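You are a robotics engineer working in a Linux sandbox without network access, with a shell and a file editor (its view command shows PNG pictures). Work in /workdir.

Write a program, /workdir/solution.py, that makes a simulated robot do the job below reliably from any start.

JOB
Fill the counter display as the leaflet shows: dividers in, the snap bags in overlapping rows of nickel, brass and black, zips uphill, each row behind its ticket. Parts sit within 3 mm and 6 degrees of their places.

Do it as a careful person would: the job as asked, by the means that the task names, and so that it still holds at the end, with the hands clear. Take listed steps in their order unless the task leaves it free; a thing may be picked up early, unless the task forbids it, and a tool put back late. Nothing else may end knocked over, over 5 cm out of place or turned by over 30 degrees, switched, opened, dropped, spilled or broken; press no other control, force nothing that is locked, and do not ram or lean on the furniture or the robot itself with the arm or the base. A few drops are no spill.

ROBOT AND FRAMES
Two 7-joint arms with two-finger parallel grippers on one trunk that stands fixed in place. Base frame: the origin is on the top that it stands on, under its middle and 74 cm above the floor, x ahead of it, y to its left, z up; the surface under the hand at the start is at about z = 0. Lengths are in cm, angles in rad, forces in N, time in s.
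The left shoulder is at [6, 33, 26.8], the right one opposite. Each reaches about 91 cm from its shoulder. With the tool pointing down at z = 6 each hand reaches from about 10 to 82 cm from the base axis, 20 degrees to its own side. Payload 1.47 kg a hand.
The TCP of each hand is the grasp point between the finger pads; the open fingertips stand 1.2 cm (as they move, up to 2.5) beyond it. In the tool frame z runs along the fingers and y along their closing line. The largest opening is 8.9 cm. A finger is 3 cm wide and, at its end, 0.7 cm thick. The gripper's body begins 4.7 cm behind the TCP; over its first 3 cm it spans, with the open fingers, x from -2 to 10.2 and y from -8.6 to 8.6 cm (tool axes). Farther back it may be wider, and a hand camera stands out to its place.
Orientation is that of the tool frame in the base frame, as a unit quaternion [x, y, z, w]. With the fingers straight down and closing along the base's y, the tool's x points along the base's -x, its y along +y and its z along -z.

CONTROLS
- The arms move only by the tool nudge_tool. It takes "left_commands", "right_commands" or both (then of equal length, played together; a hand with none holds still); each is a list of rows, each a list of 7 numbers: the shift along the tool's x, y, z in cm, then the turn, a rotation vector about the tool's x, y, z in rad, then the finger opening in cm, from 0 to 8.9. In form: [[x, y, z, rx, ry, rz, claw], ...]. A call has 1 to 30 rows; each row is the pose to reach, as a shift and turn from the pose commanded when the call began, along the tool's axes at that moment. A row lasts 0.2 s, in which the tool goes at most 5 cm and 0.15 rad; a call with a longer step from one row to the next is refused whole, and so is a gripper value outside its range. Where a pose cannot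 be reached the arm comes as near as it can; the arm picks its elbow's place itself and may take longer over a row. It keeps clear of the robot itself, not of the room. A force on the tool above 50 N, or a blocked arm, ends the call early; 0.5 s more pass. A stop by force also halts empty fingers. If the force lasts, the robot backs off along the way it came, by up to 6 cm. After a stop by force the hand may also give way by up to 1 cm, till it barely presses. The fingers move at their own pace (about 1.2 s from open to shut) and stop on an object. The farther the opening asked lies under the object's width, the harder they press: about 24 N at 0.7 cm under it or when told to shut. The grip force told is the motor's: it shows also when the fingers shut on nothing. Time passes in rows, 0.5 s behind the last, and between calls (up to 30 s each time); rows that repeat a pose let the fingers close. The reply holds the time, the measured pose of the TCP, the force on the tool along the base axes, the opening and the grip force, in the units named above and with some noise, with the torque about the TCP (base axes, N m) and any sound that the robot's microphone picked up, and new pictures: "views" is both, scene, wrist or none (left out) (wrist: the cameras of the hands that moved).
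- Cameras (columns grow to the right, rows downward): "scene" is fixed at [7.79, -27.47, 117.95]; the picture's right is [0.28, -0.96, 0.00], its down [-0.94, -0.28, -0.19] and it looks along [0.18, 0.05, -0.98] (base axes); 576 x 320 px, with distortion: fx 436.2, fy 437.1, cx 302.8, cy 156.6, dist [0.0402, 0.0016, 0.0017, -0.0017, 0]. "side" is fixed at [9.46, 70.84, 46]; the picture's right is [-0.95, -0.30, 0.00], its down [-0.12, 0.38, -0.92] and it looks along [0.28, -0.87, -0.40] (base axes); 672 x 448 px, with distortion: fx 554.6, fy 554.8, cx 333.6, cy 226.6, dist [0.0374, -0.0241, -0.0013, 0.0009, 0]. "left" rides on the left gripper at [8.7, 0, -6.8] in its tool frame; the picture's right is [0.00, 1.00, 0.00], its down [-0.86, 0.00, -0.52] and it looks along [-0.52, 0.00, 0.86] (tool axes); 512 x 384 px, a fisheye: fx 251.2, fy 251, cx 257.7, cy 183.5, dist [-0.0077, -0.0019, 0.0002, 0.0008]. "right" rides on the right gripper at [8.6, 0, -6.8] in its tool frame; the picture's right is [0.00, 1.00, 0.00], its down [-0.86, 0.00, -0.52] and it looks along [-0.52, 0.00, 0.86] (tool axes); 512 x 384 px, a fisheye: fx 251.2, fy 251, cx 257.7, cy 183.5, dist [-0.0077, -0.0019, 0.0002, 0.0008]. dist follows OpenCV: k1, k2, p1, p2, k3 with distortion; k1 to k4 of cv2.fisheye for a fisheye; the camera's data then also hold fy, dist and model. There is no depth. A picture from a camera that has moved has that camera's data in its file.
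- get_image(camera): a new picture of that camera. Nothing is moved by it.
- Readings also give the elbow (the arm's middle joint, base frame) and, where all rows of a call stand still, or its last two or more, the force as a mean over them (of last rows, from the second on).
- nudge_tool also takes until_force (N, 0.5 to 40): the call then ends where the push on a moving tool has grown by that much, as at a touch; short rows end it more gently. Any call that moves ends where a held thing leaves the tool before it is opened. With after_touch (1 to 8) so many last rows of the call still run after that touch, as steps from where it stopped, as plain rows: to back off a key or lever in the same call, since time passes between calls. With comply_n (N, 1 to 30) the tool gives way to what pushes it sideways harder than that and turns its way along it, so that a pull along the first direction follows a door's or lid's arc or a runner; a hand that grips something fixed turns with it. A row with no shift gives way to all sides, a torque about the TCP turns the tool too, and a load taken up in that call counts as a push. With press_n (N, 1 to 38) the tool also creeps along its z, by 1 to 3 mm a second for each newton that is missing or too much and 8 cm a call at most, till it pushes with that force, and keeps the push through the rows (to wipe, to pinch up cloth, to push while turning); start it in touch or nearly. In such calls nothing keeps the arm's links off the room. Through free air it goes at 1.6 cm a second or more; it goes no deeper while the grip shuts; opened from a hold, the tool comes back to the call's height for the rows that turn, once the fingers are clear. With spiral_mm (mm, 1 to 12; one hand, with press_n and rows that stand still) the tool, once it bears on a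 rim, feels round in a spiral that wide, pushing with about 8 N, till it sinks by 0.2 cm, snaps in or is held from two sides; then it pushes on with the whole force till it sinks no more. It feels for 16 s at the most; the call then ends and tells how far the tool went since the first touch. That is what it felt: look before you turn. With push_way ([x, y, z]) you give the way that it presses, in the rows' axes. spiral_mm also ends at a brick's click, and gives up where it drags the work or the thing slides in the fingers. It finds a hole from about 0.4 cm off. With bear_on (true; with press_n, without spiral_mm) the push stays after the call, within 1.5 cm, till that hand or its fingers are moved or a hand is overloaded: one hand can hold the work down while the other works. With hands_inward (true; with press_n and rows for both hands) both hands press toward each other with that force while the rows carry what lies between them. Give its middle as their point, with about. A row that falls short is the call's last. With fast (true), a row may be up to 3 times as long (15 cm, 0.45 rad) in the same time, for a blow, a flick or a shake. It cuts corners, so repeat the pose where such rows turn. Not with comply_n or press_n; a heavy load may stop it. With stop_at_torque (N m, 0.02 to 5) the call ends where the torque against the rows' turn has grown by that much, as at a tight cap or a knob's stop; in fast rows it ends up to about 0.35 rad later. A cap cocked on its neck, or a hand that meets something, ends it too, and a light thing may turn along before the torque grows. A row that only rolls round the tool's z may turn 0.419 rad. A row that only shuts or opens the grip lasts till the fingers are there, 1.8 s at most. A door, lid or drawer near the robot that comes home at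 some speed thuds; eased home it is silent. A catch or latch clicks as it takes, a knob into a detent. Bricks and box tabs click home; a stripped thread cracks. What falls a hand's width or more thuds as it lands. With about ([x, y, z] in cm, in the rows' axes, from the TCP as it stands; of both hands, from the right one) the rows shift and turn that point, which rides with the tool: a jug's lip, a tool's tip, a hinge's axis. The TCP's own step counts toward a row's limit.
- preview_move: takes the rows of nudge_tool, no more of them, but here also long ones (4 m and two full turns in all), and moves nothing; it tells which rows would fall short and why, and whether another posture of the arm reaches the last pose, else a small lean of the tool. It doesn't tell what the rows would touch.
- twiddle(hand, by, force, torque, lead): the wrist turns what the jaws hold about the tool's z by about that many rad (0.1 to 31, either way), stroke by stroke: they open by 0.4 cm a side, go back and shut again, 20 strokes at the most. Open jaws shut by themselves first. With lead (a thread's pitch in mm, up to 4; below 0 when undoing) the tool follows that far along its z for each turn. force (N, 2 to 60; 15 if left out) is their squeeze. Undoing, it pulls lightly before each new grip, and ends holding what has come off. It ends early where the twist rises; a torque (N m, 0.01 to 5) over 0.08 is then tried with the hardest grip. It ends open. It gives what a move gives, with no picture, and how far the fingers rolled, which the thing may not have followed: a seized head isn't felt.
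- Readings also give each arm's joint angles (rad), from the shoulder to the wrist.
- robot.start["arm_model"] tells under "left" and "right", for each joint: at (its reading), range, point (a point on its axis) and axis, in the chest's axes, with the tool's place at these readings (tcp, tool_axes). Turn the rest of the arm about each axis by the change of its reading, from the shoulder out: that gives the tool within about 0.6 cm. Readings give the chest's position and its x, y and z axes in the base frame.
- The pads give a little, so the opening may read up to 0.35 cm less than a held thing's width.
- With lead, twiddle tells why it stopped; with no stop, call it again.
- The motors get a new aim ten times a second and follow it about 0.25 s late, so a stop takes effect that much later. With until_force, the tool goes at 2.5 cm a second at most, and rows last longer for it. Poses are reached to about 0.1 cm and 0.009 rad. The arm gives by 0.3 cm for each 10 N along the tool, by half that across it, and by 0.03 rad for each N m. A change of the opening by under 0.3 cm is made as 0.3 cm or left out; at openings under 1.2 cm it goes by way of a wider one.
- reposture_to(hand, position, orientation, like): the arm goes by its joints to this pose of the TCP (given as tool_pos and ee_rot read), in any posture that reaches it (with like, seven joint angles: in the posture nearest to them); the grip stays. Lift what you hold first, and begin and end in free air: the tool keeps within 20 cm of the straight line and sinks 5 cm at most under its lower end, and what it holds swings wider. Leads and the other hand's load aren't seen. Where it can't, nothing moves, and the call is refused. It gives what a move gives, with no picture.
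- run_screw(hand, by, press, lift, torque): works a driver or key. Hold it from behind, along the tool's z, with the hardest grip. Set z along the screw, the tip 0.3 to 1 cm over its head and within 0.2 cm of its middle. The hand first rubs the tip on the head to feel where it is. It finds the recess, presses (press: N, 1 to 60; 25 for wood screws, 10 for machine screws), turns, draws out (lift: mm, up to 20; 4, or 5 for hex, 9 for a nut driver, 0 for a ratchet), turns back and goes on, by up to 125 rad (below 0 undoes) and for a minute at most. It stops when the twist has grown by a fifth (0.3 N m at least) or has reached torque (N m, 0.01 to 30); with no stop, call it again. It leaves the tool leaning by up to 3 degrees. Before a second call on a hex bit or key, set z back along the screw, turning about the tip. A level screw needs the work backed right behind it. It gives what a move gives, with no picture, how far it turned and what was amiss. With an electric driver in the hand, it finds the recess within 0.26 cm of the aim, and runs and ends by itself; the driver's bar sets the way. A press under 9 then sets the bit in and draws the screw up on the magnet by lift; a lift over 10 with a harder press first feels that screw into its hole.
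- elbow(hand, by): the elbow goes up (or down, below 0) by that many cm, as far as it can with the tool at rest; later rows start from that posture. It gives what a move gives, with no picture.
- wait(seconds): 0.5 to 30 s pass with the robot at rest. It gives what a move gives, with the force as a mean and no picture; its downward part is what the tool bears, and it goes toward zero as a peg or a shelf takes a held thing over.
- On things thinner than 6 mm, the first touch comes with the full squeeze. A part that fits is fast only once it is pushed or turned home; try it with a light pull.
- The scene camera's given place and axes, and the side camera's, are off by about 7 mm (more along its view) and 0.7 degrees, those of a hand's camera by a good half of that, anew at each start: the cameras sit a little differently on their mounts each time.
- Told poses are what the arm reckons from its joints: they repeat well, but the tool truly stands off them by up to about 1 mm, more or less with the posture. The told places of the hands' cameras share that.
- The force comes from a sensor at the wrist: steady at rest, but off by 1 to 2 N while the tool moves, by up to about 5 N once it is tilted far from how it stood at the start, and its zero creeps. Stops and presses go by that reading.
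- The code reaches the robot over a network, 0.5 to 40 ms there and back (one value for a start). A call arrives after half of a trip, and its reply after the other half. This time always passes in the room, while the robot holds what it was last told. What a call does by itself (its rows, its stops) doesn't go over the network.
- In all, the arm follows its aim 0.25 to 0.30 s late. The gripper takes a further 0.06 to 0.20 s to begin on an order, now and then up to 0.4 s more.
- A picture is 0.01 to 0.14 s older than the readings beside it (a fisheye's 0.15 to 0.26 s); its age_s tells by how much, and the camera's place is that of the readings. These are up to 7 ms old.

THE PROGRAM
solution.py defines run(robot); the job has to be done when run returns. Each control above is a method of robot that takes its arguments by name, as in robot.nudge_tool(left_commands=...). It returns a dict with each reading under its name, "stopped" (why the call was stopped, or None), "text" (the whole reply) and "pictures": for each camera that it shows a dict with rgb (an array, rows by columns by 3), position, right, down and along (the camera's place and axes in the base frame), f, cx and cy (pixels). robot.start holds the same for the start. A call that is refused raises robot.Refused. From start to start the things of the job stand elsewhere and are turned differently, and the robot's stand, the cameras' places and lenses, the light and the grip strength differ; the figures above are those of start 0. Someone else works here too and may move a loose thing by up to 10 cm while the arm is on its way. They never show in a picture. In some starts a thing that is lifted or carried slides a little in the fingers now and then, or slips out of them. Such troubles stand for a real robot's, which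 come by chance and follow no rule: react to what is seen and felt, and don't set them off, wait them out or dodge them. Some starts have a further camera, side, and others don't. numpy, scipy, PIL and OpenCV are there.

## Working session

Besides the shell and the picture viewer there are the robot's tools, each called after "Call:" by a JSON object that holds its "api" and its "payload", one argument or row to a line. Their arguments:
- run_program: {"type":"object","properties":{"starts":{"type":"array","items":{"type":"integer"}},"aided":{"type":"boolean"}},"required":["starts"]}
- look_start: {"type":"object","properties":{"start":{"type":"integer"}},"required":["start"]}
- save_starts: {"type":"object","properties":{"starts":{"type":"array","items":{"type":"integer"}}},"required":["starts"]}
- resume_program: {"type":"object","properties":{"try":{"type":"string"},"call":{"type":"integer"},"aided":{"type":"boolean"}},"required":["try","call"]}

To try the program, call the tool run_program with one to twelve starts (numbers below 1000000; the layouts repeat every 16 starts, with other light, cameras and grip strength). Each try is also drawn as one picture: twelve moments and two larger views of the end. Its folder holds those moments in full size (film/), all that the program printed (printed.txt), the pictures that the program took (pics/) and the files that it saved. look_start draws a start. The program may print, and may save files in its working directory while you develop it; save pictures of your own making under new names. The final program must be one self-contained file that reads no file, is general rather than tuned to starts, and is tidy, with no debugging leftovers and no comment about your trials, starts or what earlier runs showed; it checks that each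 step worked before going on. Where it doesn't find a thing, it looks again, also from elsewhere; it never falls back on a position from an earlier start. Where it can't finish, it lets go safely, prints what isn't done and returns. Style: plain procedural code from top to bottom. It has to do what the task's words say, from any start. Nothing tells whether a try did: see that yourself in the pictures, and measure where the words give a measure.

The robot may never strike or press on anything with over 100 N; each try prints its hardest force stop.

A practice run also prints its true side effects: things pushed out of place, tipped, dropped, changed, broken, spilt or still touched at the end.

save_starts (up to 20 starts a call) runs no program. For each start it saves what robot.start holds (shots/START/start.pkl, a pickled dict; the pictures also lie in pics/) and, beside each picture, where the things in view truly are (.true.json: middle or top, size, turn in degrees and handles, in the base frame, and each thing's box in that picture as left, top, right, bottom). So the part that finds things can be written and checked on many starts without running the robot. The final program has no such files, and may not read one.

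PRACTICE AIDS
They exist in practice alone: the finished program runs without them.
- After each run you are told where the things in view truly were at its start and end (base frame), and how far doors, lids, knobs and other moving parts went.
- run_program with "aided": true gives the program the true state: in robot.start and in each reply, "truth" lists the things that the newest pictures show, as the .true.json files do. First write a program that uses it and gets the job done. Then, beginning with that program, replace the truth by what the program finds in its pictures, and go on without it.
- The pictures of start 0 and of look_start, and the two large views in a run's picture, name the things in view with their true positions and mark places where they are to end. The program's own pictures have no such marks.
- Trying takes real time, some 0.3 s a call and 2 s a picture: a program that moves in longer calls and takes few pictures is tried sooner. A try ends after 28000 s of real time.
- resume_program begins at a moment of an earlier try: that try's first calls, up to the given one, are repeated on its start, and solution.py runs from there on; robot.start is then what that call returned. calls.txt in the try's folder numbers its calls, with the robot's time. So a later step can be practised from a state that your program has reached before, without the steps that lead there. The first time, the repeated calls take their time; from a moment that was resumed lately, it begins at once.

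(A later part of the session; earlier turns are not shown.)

```bash
cd /workdir; ls dev; wc -l dev/p*.py; cat dev/p1_geom.py
```

```text
a1.py
a10.py
a11.py
a2.py
a3.py
a4.py
a5.py
a50.py
a51.py
a52.py
a53.py
a54.py
a55.py
a56.py
a57.py
a6.py
a7.py
a8.py
a9.py
build.sh
cal8.pkl
cam.py
cases.py
dbg.py
dv.py
e1.py
e10.py
e11.py
e12.py
e13.py
e14.py
e15.py
e2.py
e3.py
e4.py
e5.py
e6.py
e7.py
e8.py
e9.py
ed.py
edgefit.py
fake.py
fit8.pkl
fitdisp.py
kin.py
p1_geom.py
p2_arm.py
p3_cam.py
p4_see.py
p5_job.py
rep.sh
t1.py
t10.py
t11.py
t12.py
t2.py
t20.py
t21.py
t22.py
t23.py
t24.py
t25.py
t26.py
t27.py
t28.py
t29.py
t3.py
t30.py
t31.py
t4.py
t40.py
t41.py
t42.py
t43.py
t5.py
t6.py
t7.py
t8.py
t9.py
x1.py
x2.py
x3.py
x_data.py
x_drop.py
x_tmp.py
xbase.py
  124 dev/p1_geom.py
  283 dev/p2_arm.py
   97 dev/p3_cam.py
  394 dev/p4_see.py
  715 dev/p5_job.py
 1613 total
"""Fill the counter display: dividers, three tiers of snap bags from the back, then the tickets.

Lengths are in cm and angles in rad. A pose is a pair (position, rotation matrix).
The display's frame has x to the right, y uphill and z up, seen from its ticket side.
"""
import cv2
import numpy as np
from scipy import ndimage
from scipy.optimize import least_squares
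from scipy.spatial import ConvexHull
from scipy.spatial.transform import Rotation

HANDS = ('left', 'right')
FINISHES = ('nickel', 'brass', 'black')
X, Y, Z = np.eye(3)
TABLE = np.zeros(3), np.eye(3)

# The display.
LANE_X = {'nickel': -8.26, 'brass': 0.0, 'black': 8.26}
SLOT_X = 4.136
SLOPE = np.arctan(0.409)
RAMP_Y = (-9.36, -3.53, 2.30, 11.05)
STRIP_Y = (-4.02, 1.83, 10.40)
FLOOR_Z, WALL_Z = 0.4, 2.8
POCKET_Y, POCKET_Z = -10.61, 1.56


# ---------------------------------------------------------------- geometry

def turn(axis, angle):
    x, y, z = axis
    k, angle = np.array([[0, -z, y], [z, 0, -x], [-y, x, 0]]), np.asarray(angle)[..., None, None]
    return np.eye(3) + np.sin(angle) * k + (1 - np.cos(angle)) * k @ k


def rotvec(rot):
    return Rotation.from_matrix(rot).as_rotvec()


def rotmat(vector):
    angle = np.linalg.norm(vector)
    return turn(vector / angle, angle) if angle > 1e-12 else np.eye(3)


def wrap(angle, period=2 * np.pi):
    return (angle + period / 2) % period - period / 2


def flat_pose(x, y, yaw, z=0.0):
    return np.array([x, y, z], float), turn(Z, yaw)


def yaw_of(rot):
    return np.arctan2(rot[1, 0], rot[0, 0])


def apply(pose, points):
    return np.asarray(points, float) @ pose[1].T + pose[0]


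def chain(first, second):
    return apply(first, second[0]), first[1] @ second[1]


def invert(pose):
    return -pose[0] @ pose[1], pose[1].T


def shifted(pose, shift):
    return pose[0] + shift, pose[1]


def turned(pose, angle):
    return pose[0], pose[1] @ turn(Z, angle)


def apart(a, b):
    return np.hypot(a[0] - b[0], a[1] - b[1])


def tool_down(heading, pitch=0.0):
    """Fingers down, the camera looking toward heading; pitch swings the fingers that way too."""
    return turn(Z, heading) @ turn(Y, -pitch) @ np.diag([-1.0, 1.0, -1.0])


def corners(xs, ys, zs):
    return np.array([[x, y, z] for x in xs for y in ys for z in zs], float)


def solid(points):
    """The planes of the convex hull of the points."""
    return np.unique(ConvexHull(points).equations.round(6), axis=0)


def placed(pose, planes):
    normals = planes[:, :3] @ pose[1].T
    return np.c_[normals, planes[:, 3] - normals @ pose[0]]


def distances(points, solids):
    """How far a cloud of points, or each of several clouds, keeps from each solid."""
    return [(points @ s[:, :3].T + s[:, 3]).max(-1).min(-1) for s in solids]


def clearance(points, solids):
    return min(distances(np.atleast_2d(points), solids), default=99.0)


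def hidden(eye, points, solids):
    """Which points have one of the solids between them and the eye."""
    way = eye - points
    reach = np.linalg.norm(way, axis=-1)
    way = way / reach[..., None]
    out = np.zeros(points.shape[:-1], bool)
    for s in solids:
        rate = way @ s[:, :3].T
        rate = np.where(np.abs(rate) < 1e-9, 1e-9, rate)
        t = -(points @ s[:, :3].T + s[:, 3]) / rate
        enter = np.maximum(np.where(rate < 0, t, -1e9).max(-1), 0)
        leave = np.minimum(np.where(rate > 0, t, 1e9).min(-1), reach)
        out |= leave > enter + 0.06
    return out
```

```bash
cd /workdir; cat dev/p2_arm.py dev/p3_cam.py
```

```text
# ---------------------------------------------------------------- arms

CARRY_FLOOR = 7.5
HIGH = 33.0
WALL_X = 71.0
RING = turn(Z, np.arange(16) * np.pi / 8) @ X
# Posture families: the joint that is held, its value, a seed for the wrist's bend, and a cost.
FAMILIES = ((2, 0.0, 1.2, 0.0), (4, 2.5, -0.7, 0.5), (4, -2.5, -0.7, 0.5), (2, 0.7, 1.2, 0.7), (2, -0.7, 1.2, 0.7),
            (4, 2.0, -0.9, 1.0), (4, -2.0, -0.9, 1.0), (4, 2.85, -0.5, 0.6), (4, -2.85, -0.5, 0.6))


class Setback(Exception):
    """A step didn't work out."""


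def read_arm(start, hand):
    model = start['arm_model'][hand]
    chest = np.array(start['chest position'], float), np.array(start['chest axes'], float).T
    axes = np.array(model['axis']) @ chest[1].T
    tool = apply(chest, model['tcp']), Rotation.from_matrix(chest[1] @ np.array(model['tool_axes']).T).as_matrix()
    points = apply(chest, model['point'])
    base = points[0] * [1, 1, 0]
    return {'zero': np.array(model['at']), 'range': np.array(model['range']), 'points': points, 'tool': tool,
            'axes': axes / np.linalg.norm(axes, axis=1)[:, None], 'base': base,
            'parked': solid(base + np.r_[9 * RING + 22 * Z, 10 * RING + 65 * Z])}


def forward(arm, joints):
    """The tool's pose, and a point and the axis of each joint, for one posture or a row of postures."""
    rot, shift = np.eye(3), np.zeros(3)
    points, axes = np.zeros((2, *joints.shape, 3))
    for i in range(7):
        points[..., i, :], axes[..., i, :] = rot @ arm['points'][i] + shift, rot @ arm['axes'][i]
        rot = rot @ turn(arm['axes'][i], joints[..., i] - arm['zero'][i])
        shift = points[..., i, :] - rot @ arm['points'][i]
    return (rot @ arm['tool'][0] + shift, rot @ arm['tool'][1]), points, axes


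def inverse(arm, pose, seed, held_joint):
    """Joints that reach the pose from the seed with one joint held, or None."""
    joints = np.array(seed, float)
    free = [i for i in range(7) if i != held_joint]
    for _ in range(30):
        (p, rot), points, axes = forward(arm, joints)
        miss = np.r_[(pose[0] - p) / 30, rotvec(pose[1] @ rot.T)]
        if np.abs(miss).max() < 3e-4:
            joints[[0, 2, 4, 6]] = wrap(joints[[0, 2, 4, 6]])
            return joints
        jac = np.r_[np.cross(axes, p - points).T / 30, axes.T][:, free]
        step = np.linalg.solve(jac.T @ jac + 1e-4 * np.eye(6), jac.T @ miss)
        joints[free] += step * min(1, 0.4 / np.abs(step).max())
    return None


def family_seed(arm, pose, family):
    joint, value, bend, _ = family
    wrist = pose[0] - 22 * pose[1][:, 2] - arm['base']
    seed = np.array([0, -0.6 + np.hypot(*wrist[:2]) / 45, 0, 3.4 - np.hypot(*wrist[:2]) / 32, 0, bend, 0])
    seed[joint] = value
    now = forward(arm, seed)[0][0] - arm['base']
    seed[0] = wrap(np.arctan2(wrist[1], wrist[0]) - np.arctan2(now[1], now[0])) * np.sign(arm['axes'][0][2])
    rest = forward(arm, seed)[0][1].T @ pose[1]
    seed[6] = np.arctan2(rest[1, 0] - rest[0, 1], rest[0, 0] + rest[1, 1])
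    seed[6] *= np.sign(arm['axes'][6] @ arm['tool'][1][:, 2])
    return seed


def strain(arm, joints):
    """How near a posture is to a joint's end or to a singular pose; inf where it is unusable."""
    if joints is None:
        return np.inf
    margin = np.minimum(joints - arm['range'][:, 0], arm['range'][:, 1] - joints)
    if margin.min() < 0.04 or joints[3] < 0.6 or joints[1] < -1.35 or abs(joints[0]) > 2.3:
        return np.inf
    return (3 * np.exp(-margin / 0.07).sum() + 4 * np.exp(-(joints[5] / 0.27) ** 2)
            + 3 * np.exp(-(joints[3] - 0.6) / 0.15) + 2 * max(0, -joints[1] - 0.9))


def fingertip(gap):
    """How far the fingertips stand beyond the TCP at this opening."""
    return np.sqrt(5.5 ** 2 - (gap / 2 - 0.894) ** 2) - 3.0


def hand_points(gap):
    """Points on the outside of the fingers, knuckles, body, camera and wrist, in the tool's frame."""
    g, tip = gap / 2, fingertip(gap)
    rings = [(1.5, g + 0.75, tip), (1.7, g + 1.6, tip - 3.7), (1.3, g + 4.1, tip - 6.1),
             (2.2, 5.6, -4.7), (3.0, 5.8, -9), (3.2, 3.2, -15), (3.5, 3.5, -21), (4.5, 4.5, -27)]
    points = [corners((-a, 0, a), (-b, b), (z,)) for a, b, z in rings]
    camera = [corners((x,), (-1.9, 1.9), (z,)) for x, z in ((7.3, -7.5), (10.2, -5.9), (10.2, -9))]
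    wrist = [corners((-4.5, 4.5), (0,), (-15, -21, -27)), corners((0,), (-4.5, 4.5), (-15, -21))]
    return np.vstack(points + camera + wrist)


def stand_solids(st):
    """The arms' columns, with the distance that the robot keeps from them, the camera post and the back wall."""
    columns = [solid(st['arms'][h]['base'] + np.r_[7.9 * RING - Z, 7.9 * RING + 33 * Z]) for h in HANDS]
    return columns + [solid(np.r_[6 * RING - Z, 6 * RING + 6 * Z]), solid(corners((-11, 9.5), (-4, 4), (7, 13.5))),
                      solid(np.r_[3.5 * RING, 3.5 * RING + [-14, 0, 65]]),
                      solid(corners((WALL_X, WALL_X + 60), (-200, 200), (0, 200)))]


def tall_solids(st):
    return st['stand'] + st['tall']


def margins(st, hand, joints, points):
    """For each posture: the hand's height, and how far it and the elbow keep from the upper arms and tall things."""
    (place, rot), pivots, axes = forward(st['arms'][hand], joints)
    cloud = points @ rot.transpose(0, 2, 1) + place[:, None]
    upper = pivots[:, None, 1] + np.clip((cloud - pivots[:, None, 1]) @ axes[:, 2, :, None], 0, 30) * axes[:, None, 2]
    elbow = pivots[:, None, 3] + 7 * np.r_[np.eye(3), -np.eye(3)]
    return np.stack([cloud[..., 2].min(1), np.linalg.norm(cloud - upper, axis=2).min(1) - 8,
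                     *distances(np.concatenate([cloud, elbow], 1), [st['arms'][other(hand)]['parked'], *tall_solids(st)])], 1)


def postures(st, hand, poses, gap):
    """Postures that take the hand through the poses with local moves, as (cost, joints at the first)."""
    arm, points = st['arms'][hand], hand_points(gap)
    if any(clearance(apply(pose, points), tall_solids(st)) < 0 or apart(pose[0] - 24 * pose[1][:, 2], arm['base']) > 73
           for pose in poses):
        return []
    found = []
    for family in FAMILIES:
        if len(found) >= 2 and family[3] > min(f[0] for f in found):
            continue
        path = [inverse(arm, poses[0], family_seed(arm, poses[0], family), family[0])]
        for pose in poses[1:]:
            path.append(None if path[-1] is None else inverse(arm, pose, path[-1], family[0]))
        cost = max(strain(arm, joints) for joints in path)
        if cost < np.inf and np.ptp(path, axis=0).max() < 1.3:
            room = margins(st, hand, np.array(path), points)[:, 1:].min()
            if room >= 0:
                found.append((cost + family[3] + 2 * np.exp(-room / 0.7), path[0]))
    return sorted(found, key=lambda f: f[0])


def other(hand):
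    return HANDS[1 - HANDS.index(hand)]


def joints_now(st, hand):
    return np.array(st['now'][hand + '_joint angles'])


def pose_now(st, hand):
    now = st['now']
    return np.array(now[hand + '_tool_pos'], float), Rotation.from_quat(now[hand + '_ee_rot']).as_matrix()


def gap_now(st, hand):
    return st['now'][hand + '_finger_gap']


def effort(a, b):
    return 0.15 * np.abs(a - b).max(-1) + 0.06 * np.abs(a - b).sum(-1)


def settle(st, hand, reply, aim):
    """Take note of a move's outcome. Returns whether the hand got to its aim; raises Setback if it lost its load."""
    st['now'] = reply
    arrived = not reply['stopped'] and np.linalg.norm(aim[0] - pose_now(st, hand)[0]) < 0.6
    st['aim'][hand] = aim if arrived else pose_now(st, hand)
    if st['load'] and ('left the tool' in (reply['stopped'] or '') or gap_now(st, hand) < st['load']['least gap']):
        name, st['load'], st['dropped'] = st['load']['name'], None, flat_pose(*st['aim'][hand][0][:2], 0)
        raise Setback(f'the {name} slipped out of the fingers')
    return arrived


def rows_to(st, hand, pose, step):
    """The first call's rows on the straight way to the pose, and whether they get there."""
    shift, rot = chain(invert(st['aim'][hand]), pose)
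    move = np.r_[shift, rotvec(rot)]
    count = int(np.ceil(max(1, np.linalg.norm(shift) / step, np.linalg.norm(move[3:]) / min(0.12, step * 0.15))))
    return [[*map(float, move * k / count), st['gap'][hand]] for k in range(1, min(count, 30) + 1)], count <= 30


def slide(st, hand, pose, step=3.0, **guard):
    """Move the tool straight to the pose. Returns whether it got there without a stop."""
    while True:
        rows, last = rows_to(st, hand, pose, step)
        aim = chain(st['aim'][hand], (np.array(rows[-1][:3]), rotmat(np.array(rows[-1][3:6]))))
        arrived = settle(st, hand, st['robot'].nudge_tool(**{hand + '_commands': rows}, **guard), aim)
        if last or not arrived:
            return arrived


def can_slide(st, hand, pose):
    rows = rows_to(st, hand, pose, 1.5)[0]
    return 'fall short' not in st['robot'].preview_move(**{hand + '_commands': rows})['text']


def set_gap(st, hand, gap):
    """Open or shut the fingers. Returns the opening that they reach."""
    if gap != st['gap'][hand]:
        st['gap'][hand] = float(gap)
        st['now'] = st['robot'].nudge_tool(**{hand + '_commands': [[0, 0, 0, 0, 0, 0, float(gap)]]})
    return gap_now(st, hand)


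def route(st, hand, goal, points):
    """Postures that lead clear of everything from where the arm is to the goal, or None."""
    start, limits = joints_now(st, hand), st['arms'][hand]['range']
    ends = margins(st, hand, np.array([start, goal]), points).min(0)
    floor = CARRY_FLOOR if st['surveyed'] else HIGH - 5
    least = np.minimum(ends - 0.2, [floor] + [2.0] * (len(ends) - 1))

    def clear(a, b):
        return (margins(st, hand, np.linspace(a, b, 4 + int(9 * np.abs(a - b).max())), points) > least).all()

    if clear(start, goal):
        return [goal]
    stops = []
    for near, far in ((start, goal), (goal, start)):
        detours = st['dice'].normal(size=(70, 7)) * [0.3, 0.3, 0.3, 0.3, 0.3, 0.3, 0.4] - [0, 0, 0, 0.3, 0, 0, 0]
        share, size = st['dice'].uniform([[0], [0.3]], [[0.6], [1.5]], (70, 2, 1)).transpose(1, 0, 2)
        tries = np.clip(near + (far - near) * share ** 2 / 0.6 + detours * size, limits[:, 0] + 0.1, limits[:, 1] - 0.1)
        stops.append([near] + [q for q in tries if strain(st['arms'][hand], q) < 5 and clear(near, q)])
    pairs = sorted(((a, b) for a in stops[0] for b in stops[1]),
                   key=lambda p: effort(start, p[0]) + effort(*p) + effort(p[1], goal)
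                   + 0.25 * ((p[0] is not start) + (p[1] is not goal)))
    for a, b in pairs[1:500]:
        if clear(a, b):
            return [q for q in (a, b) if q is not start and q is not goal] + [goal]
    return None


def swing(st, hand, joints, pose=None, splits=3):
    """Go by the joints to a posture, in shorter pieces where the robot won't take it whole. Returns whether it did."""
    robot, here = st['robot'], joints_now(st, hand)
    pose = pose or forward(st['arms'][hand], joints)[0]
    try:
        reply = robot.reposture_to(hand=hand, position=pose[0].tolist(), like=joints.tolist(),
                                   orientation=Rotation.from_matrix(pose[1]).as_quat().tolist())
    except robot.Refused:
        if np.abs(joints - here).max() < 0.5 or not splits:
            return np.abs(joints - here).max() < 1.2 and can_slide(st, hand, pose) and slide(st, hand, pose)
        return swing(st, hand, (here + joints) / 2, None, splits - 1) and swing(st, hand, joints, pose, splits - 1)
    arrived = settle(st, hand, reply, pose)
    if reply['stopped']:
        place = st['aim'][hand][0]
        st['tall'].append(solid(np.r_[place + 6 * RING + 3 * Z, place * [1, 1, 0] + 6 * RING]))
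        rise(st, hand, place[2] + 8)
    return arrived


def travel(st, hand, pose, options):
    """Take the hand through free air to the pose, in the best of the given postures. Returns whether it got there."""
    take_over(st, hand)
    points = np.vstack([hand_points(gap_now(st, hand)), st['load']['points'] if st['load'] else np.zeros((0, 3))])
    options = sorted(options, key=lambda o: o[0] + effort(o[1], joints_now(st, hand)))
    for _, goal in (options[:3] * 2)[:4]:
        path = route(st, hand, goal, points)
        note('  route', path and len(path), goal) if not path or len(path) > 1 else 0  #dbg
        if path and all(swing(st, hand, joints, pose if joints is goal else None) for joints in path):
            return True
    return False


def rise(st, hand, height, step=3.0):
    here = st['aim'][hand]
    if here[0][2] < height - 0.2:
        slide(st, hand, shifted(here, (height - here[0][2]) * Z), step)


def park(st, hand):
    """Swing an arm out to its own side, above everything on the table."""
    base = st['arms'][hand]['base']
    side = np.sign(base[1])
    rise(st, hand, 12)
    tries = [(base + [10, 44 * side, HIGH], tool_down(side * heading)) for heading in (0, -1.5, 3, -3)]
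    options = [(o[0] + effort(o[1], joints_now(st, hand)), pose, o) for pose in tries
               for o in postures(st, hand, [pose], 8.9)[:1]]
    return any(travel(st, hand, pose, [o]) for _, pose, o in sorted(options, key=lambda o: o[0]))


def take_over(st, hand):
    """Only one arm works at a time; the other is parked."""
    if st['working'] != hand:
        st['working'] = other(hand)
        if not park(st, other(hand)):
            raise Setback(f"the {other(hand)} arm can't get out of the way")
        st['working'] = hand
# ---------------------------------------------------------------- cameras

def make_view(picture):
    axes = Rotation.from_matrix(np.stack([picture['right'], picture['down'], picture['along']], 1)).as_matrix()
    camera = np.array(picture['position'], float), axes
    return {'rgb': np.ascontiguousarray(picture['rgb']), 'told': camera, 'camera': camera, 'hand': None,
            'focal': np.array([picture['f'], picture.get('fy', picture['f'])]),
            'centre': np.array([picture['cx'], picture['cy']]), 'fisheye': picture.get('model') == 'fisheye',
            'dist': np.r_[picture.get('dist', []), np.zeros(5)]}


def remount(view, mount):
    """Apply a hand camera's mounting error (shift and turn in its own axes) to a view."""
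    view['camera'] = chain(view['told'], (mount[:3], rotmat(mount[3:])))
    return view


def snap(st, hand):
    """A picture from a hand's camera, once the arm has come to rest."""
    settle(st, hand, st['robot'].wait(seconds=0.5), st['aim'][hand])
    view, tool = make_view(st['robot'].get_image(camera=hand)['pictures'][hand]), pose_now(st, hand)
    view.update(hand=hand, gap=gap_now(st, hand), tool=tool, told=chain(tool, st['lens'][hand]))
    st['view'] = remount(view, st['mount'][hand])
    return view


def project(view, points):
    q = (points - view['camera'][0]) @ view['camera'][1]
    k = view['dist']
    if view['fisheye']:
        r = np.hypot(q[..., 0], q[..., 1]) + 1e-12
        angle = np.arctan2(r, q[..., 2])
        a2 = angle * angle
        xy = q[..., :2] * (angle * (1 + a2 * (k[0] + a2 * (k[1] + a2 * (k[2] + a2 * k[3])))) / r)[..., None]
    else:
        a, b = (np.clip(q[..., i] / np.maximum(q[..., 2], 1e-3), -1.2, 1.2) for i in (0, 1))
        r2 = a * a + b * b
        s = 1 + r2 * (k[0] + r2 * (k[1] + r2 * k[4]))
        xy = np.stack([a * s + 2 * k[2] * a * b + k[3] * (r2 + 2 * a * a),
                       b * s + k[2] * (r2 + 2 * b * b) + 2 * k[3] * a * b], -1)
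    return view['centre'] + view['focal'] * xy


def sample(image, pixels, fill=0):
    pixels = np.asarray(pixels, np.float32)
    flat = pixels.reshape(-1, pixels.shape[-2], 2)
    out = cv2.remap(image, flat[..., 0], flat[..., 1], cv2.INTER_LINEAR, borderValue=fill)
    return out.reshape(pixels.shape[:-1] + image.shape[2:])


def open_pixels(view):
    """1 where the picture shows the room, 0 outside the lens's circle and where the hand itself is."""
    if 'open' not in view:
        height, width = view['rgb'].shape[:2]
        mask = np.zeros((height, width), np.uint8)
        mask[2:-2, 2:-2] = 1
        if view['hand']:
            rows, cols = np.mgrid[:height, :width]
            mask[np.hypot(cols - width / 2, rows - height / 2) > 0.485 * width] = 0
            g, tip = view['gap'] / 2, fingertip(view['gap'])
            parts = [corners((-2, 0, 2.4), np.linspace(-6, 6, 7), (-4.4, -7))]
            for side in (-1, 1):
                parts.append(corners((-1.8, 1.9), (side * (g - 0.15), side * (g + 1.05)), (tip + 0.15, tip - 6)))
                parts.append(np.r_[corners((-1.8, 2.1), (side * (g - 0.6), side * (g + 1.8)), (tip - 3.7, tip - 7)),
                                   corners((-1.5, 1.8), (side * (g + 5),), (tip - 5.6, tip - 8))])
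            for part in parts:
                outline = project(view, apply(view['tool'], part)).astype(np.float32)
                cv2.fillConvexPoly(mask, cv2.convexHull(outline).round().astype(np.int32), 0)
        view['open'] = mask.astype(np.float32)
    return view['open']


def look_pose(st, hand, target, distance, heading, pitch):
    """The tool's pose that puts the target a little above the picture's middle, clear of the fingers."""
    rot = tool_down(heading, pitch)
    eye, axes = st['lens'][hand]
    return np.asarray(target, float) - rot @ (eye + distance * axes @ [0, -0.12, 1]), rot


def look(st, hand, target, distance, headings=None, pitch=-0.45):
    """Picture the target from the easiest of the headings. Returns the view, or None."""
    headings = np.arange(8) * np.pi / 4 if headings is None else headings
    gap, here = gap_now(st, hand), joints_now(st, hand)
    for lean in (pitch, pitch + 0.35, pitch + 0.7):
        options = []
        for heading in headings:
            pose = look_pose(st, hand, target, distance, heading, lean)
            pose[0][2] = max(pose[0][2], CARRY_FLOOR + 2.5 if st['surveyed'] else HIGH)
            found = postures(st, hand, [pose], gap)
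            if found:
                options.append((min(o[0] + effort(o[1], here) for o in found), pose, found))
        for _, pose, found in sorted(options, key=lambda o: o[0])[:3]:
            if travel(st, hand, pose, found):
                return snap(st, hand)
    return None
```

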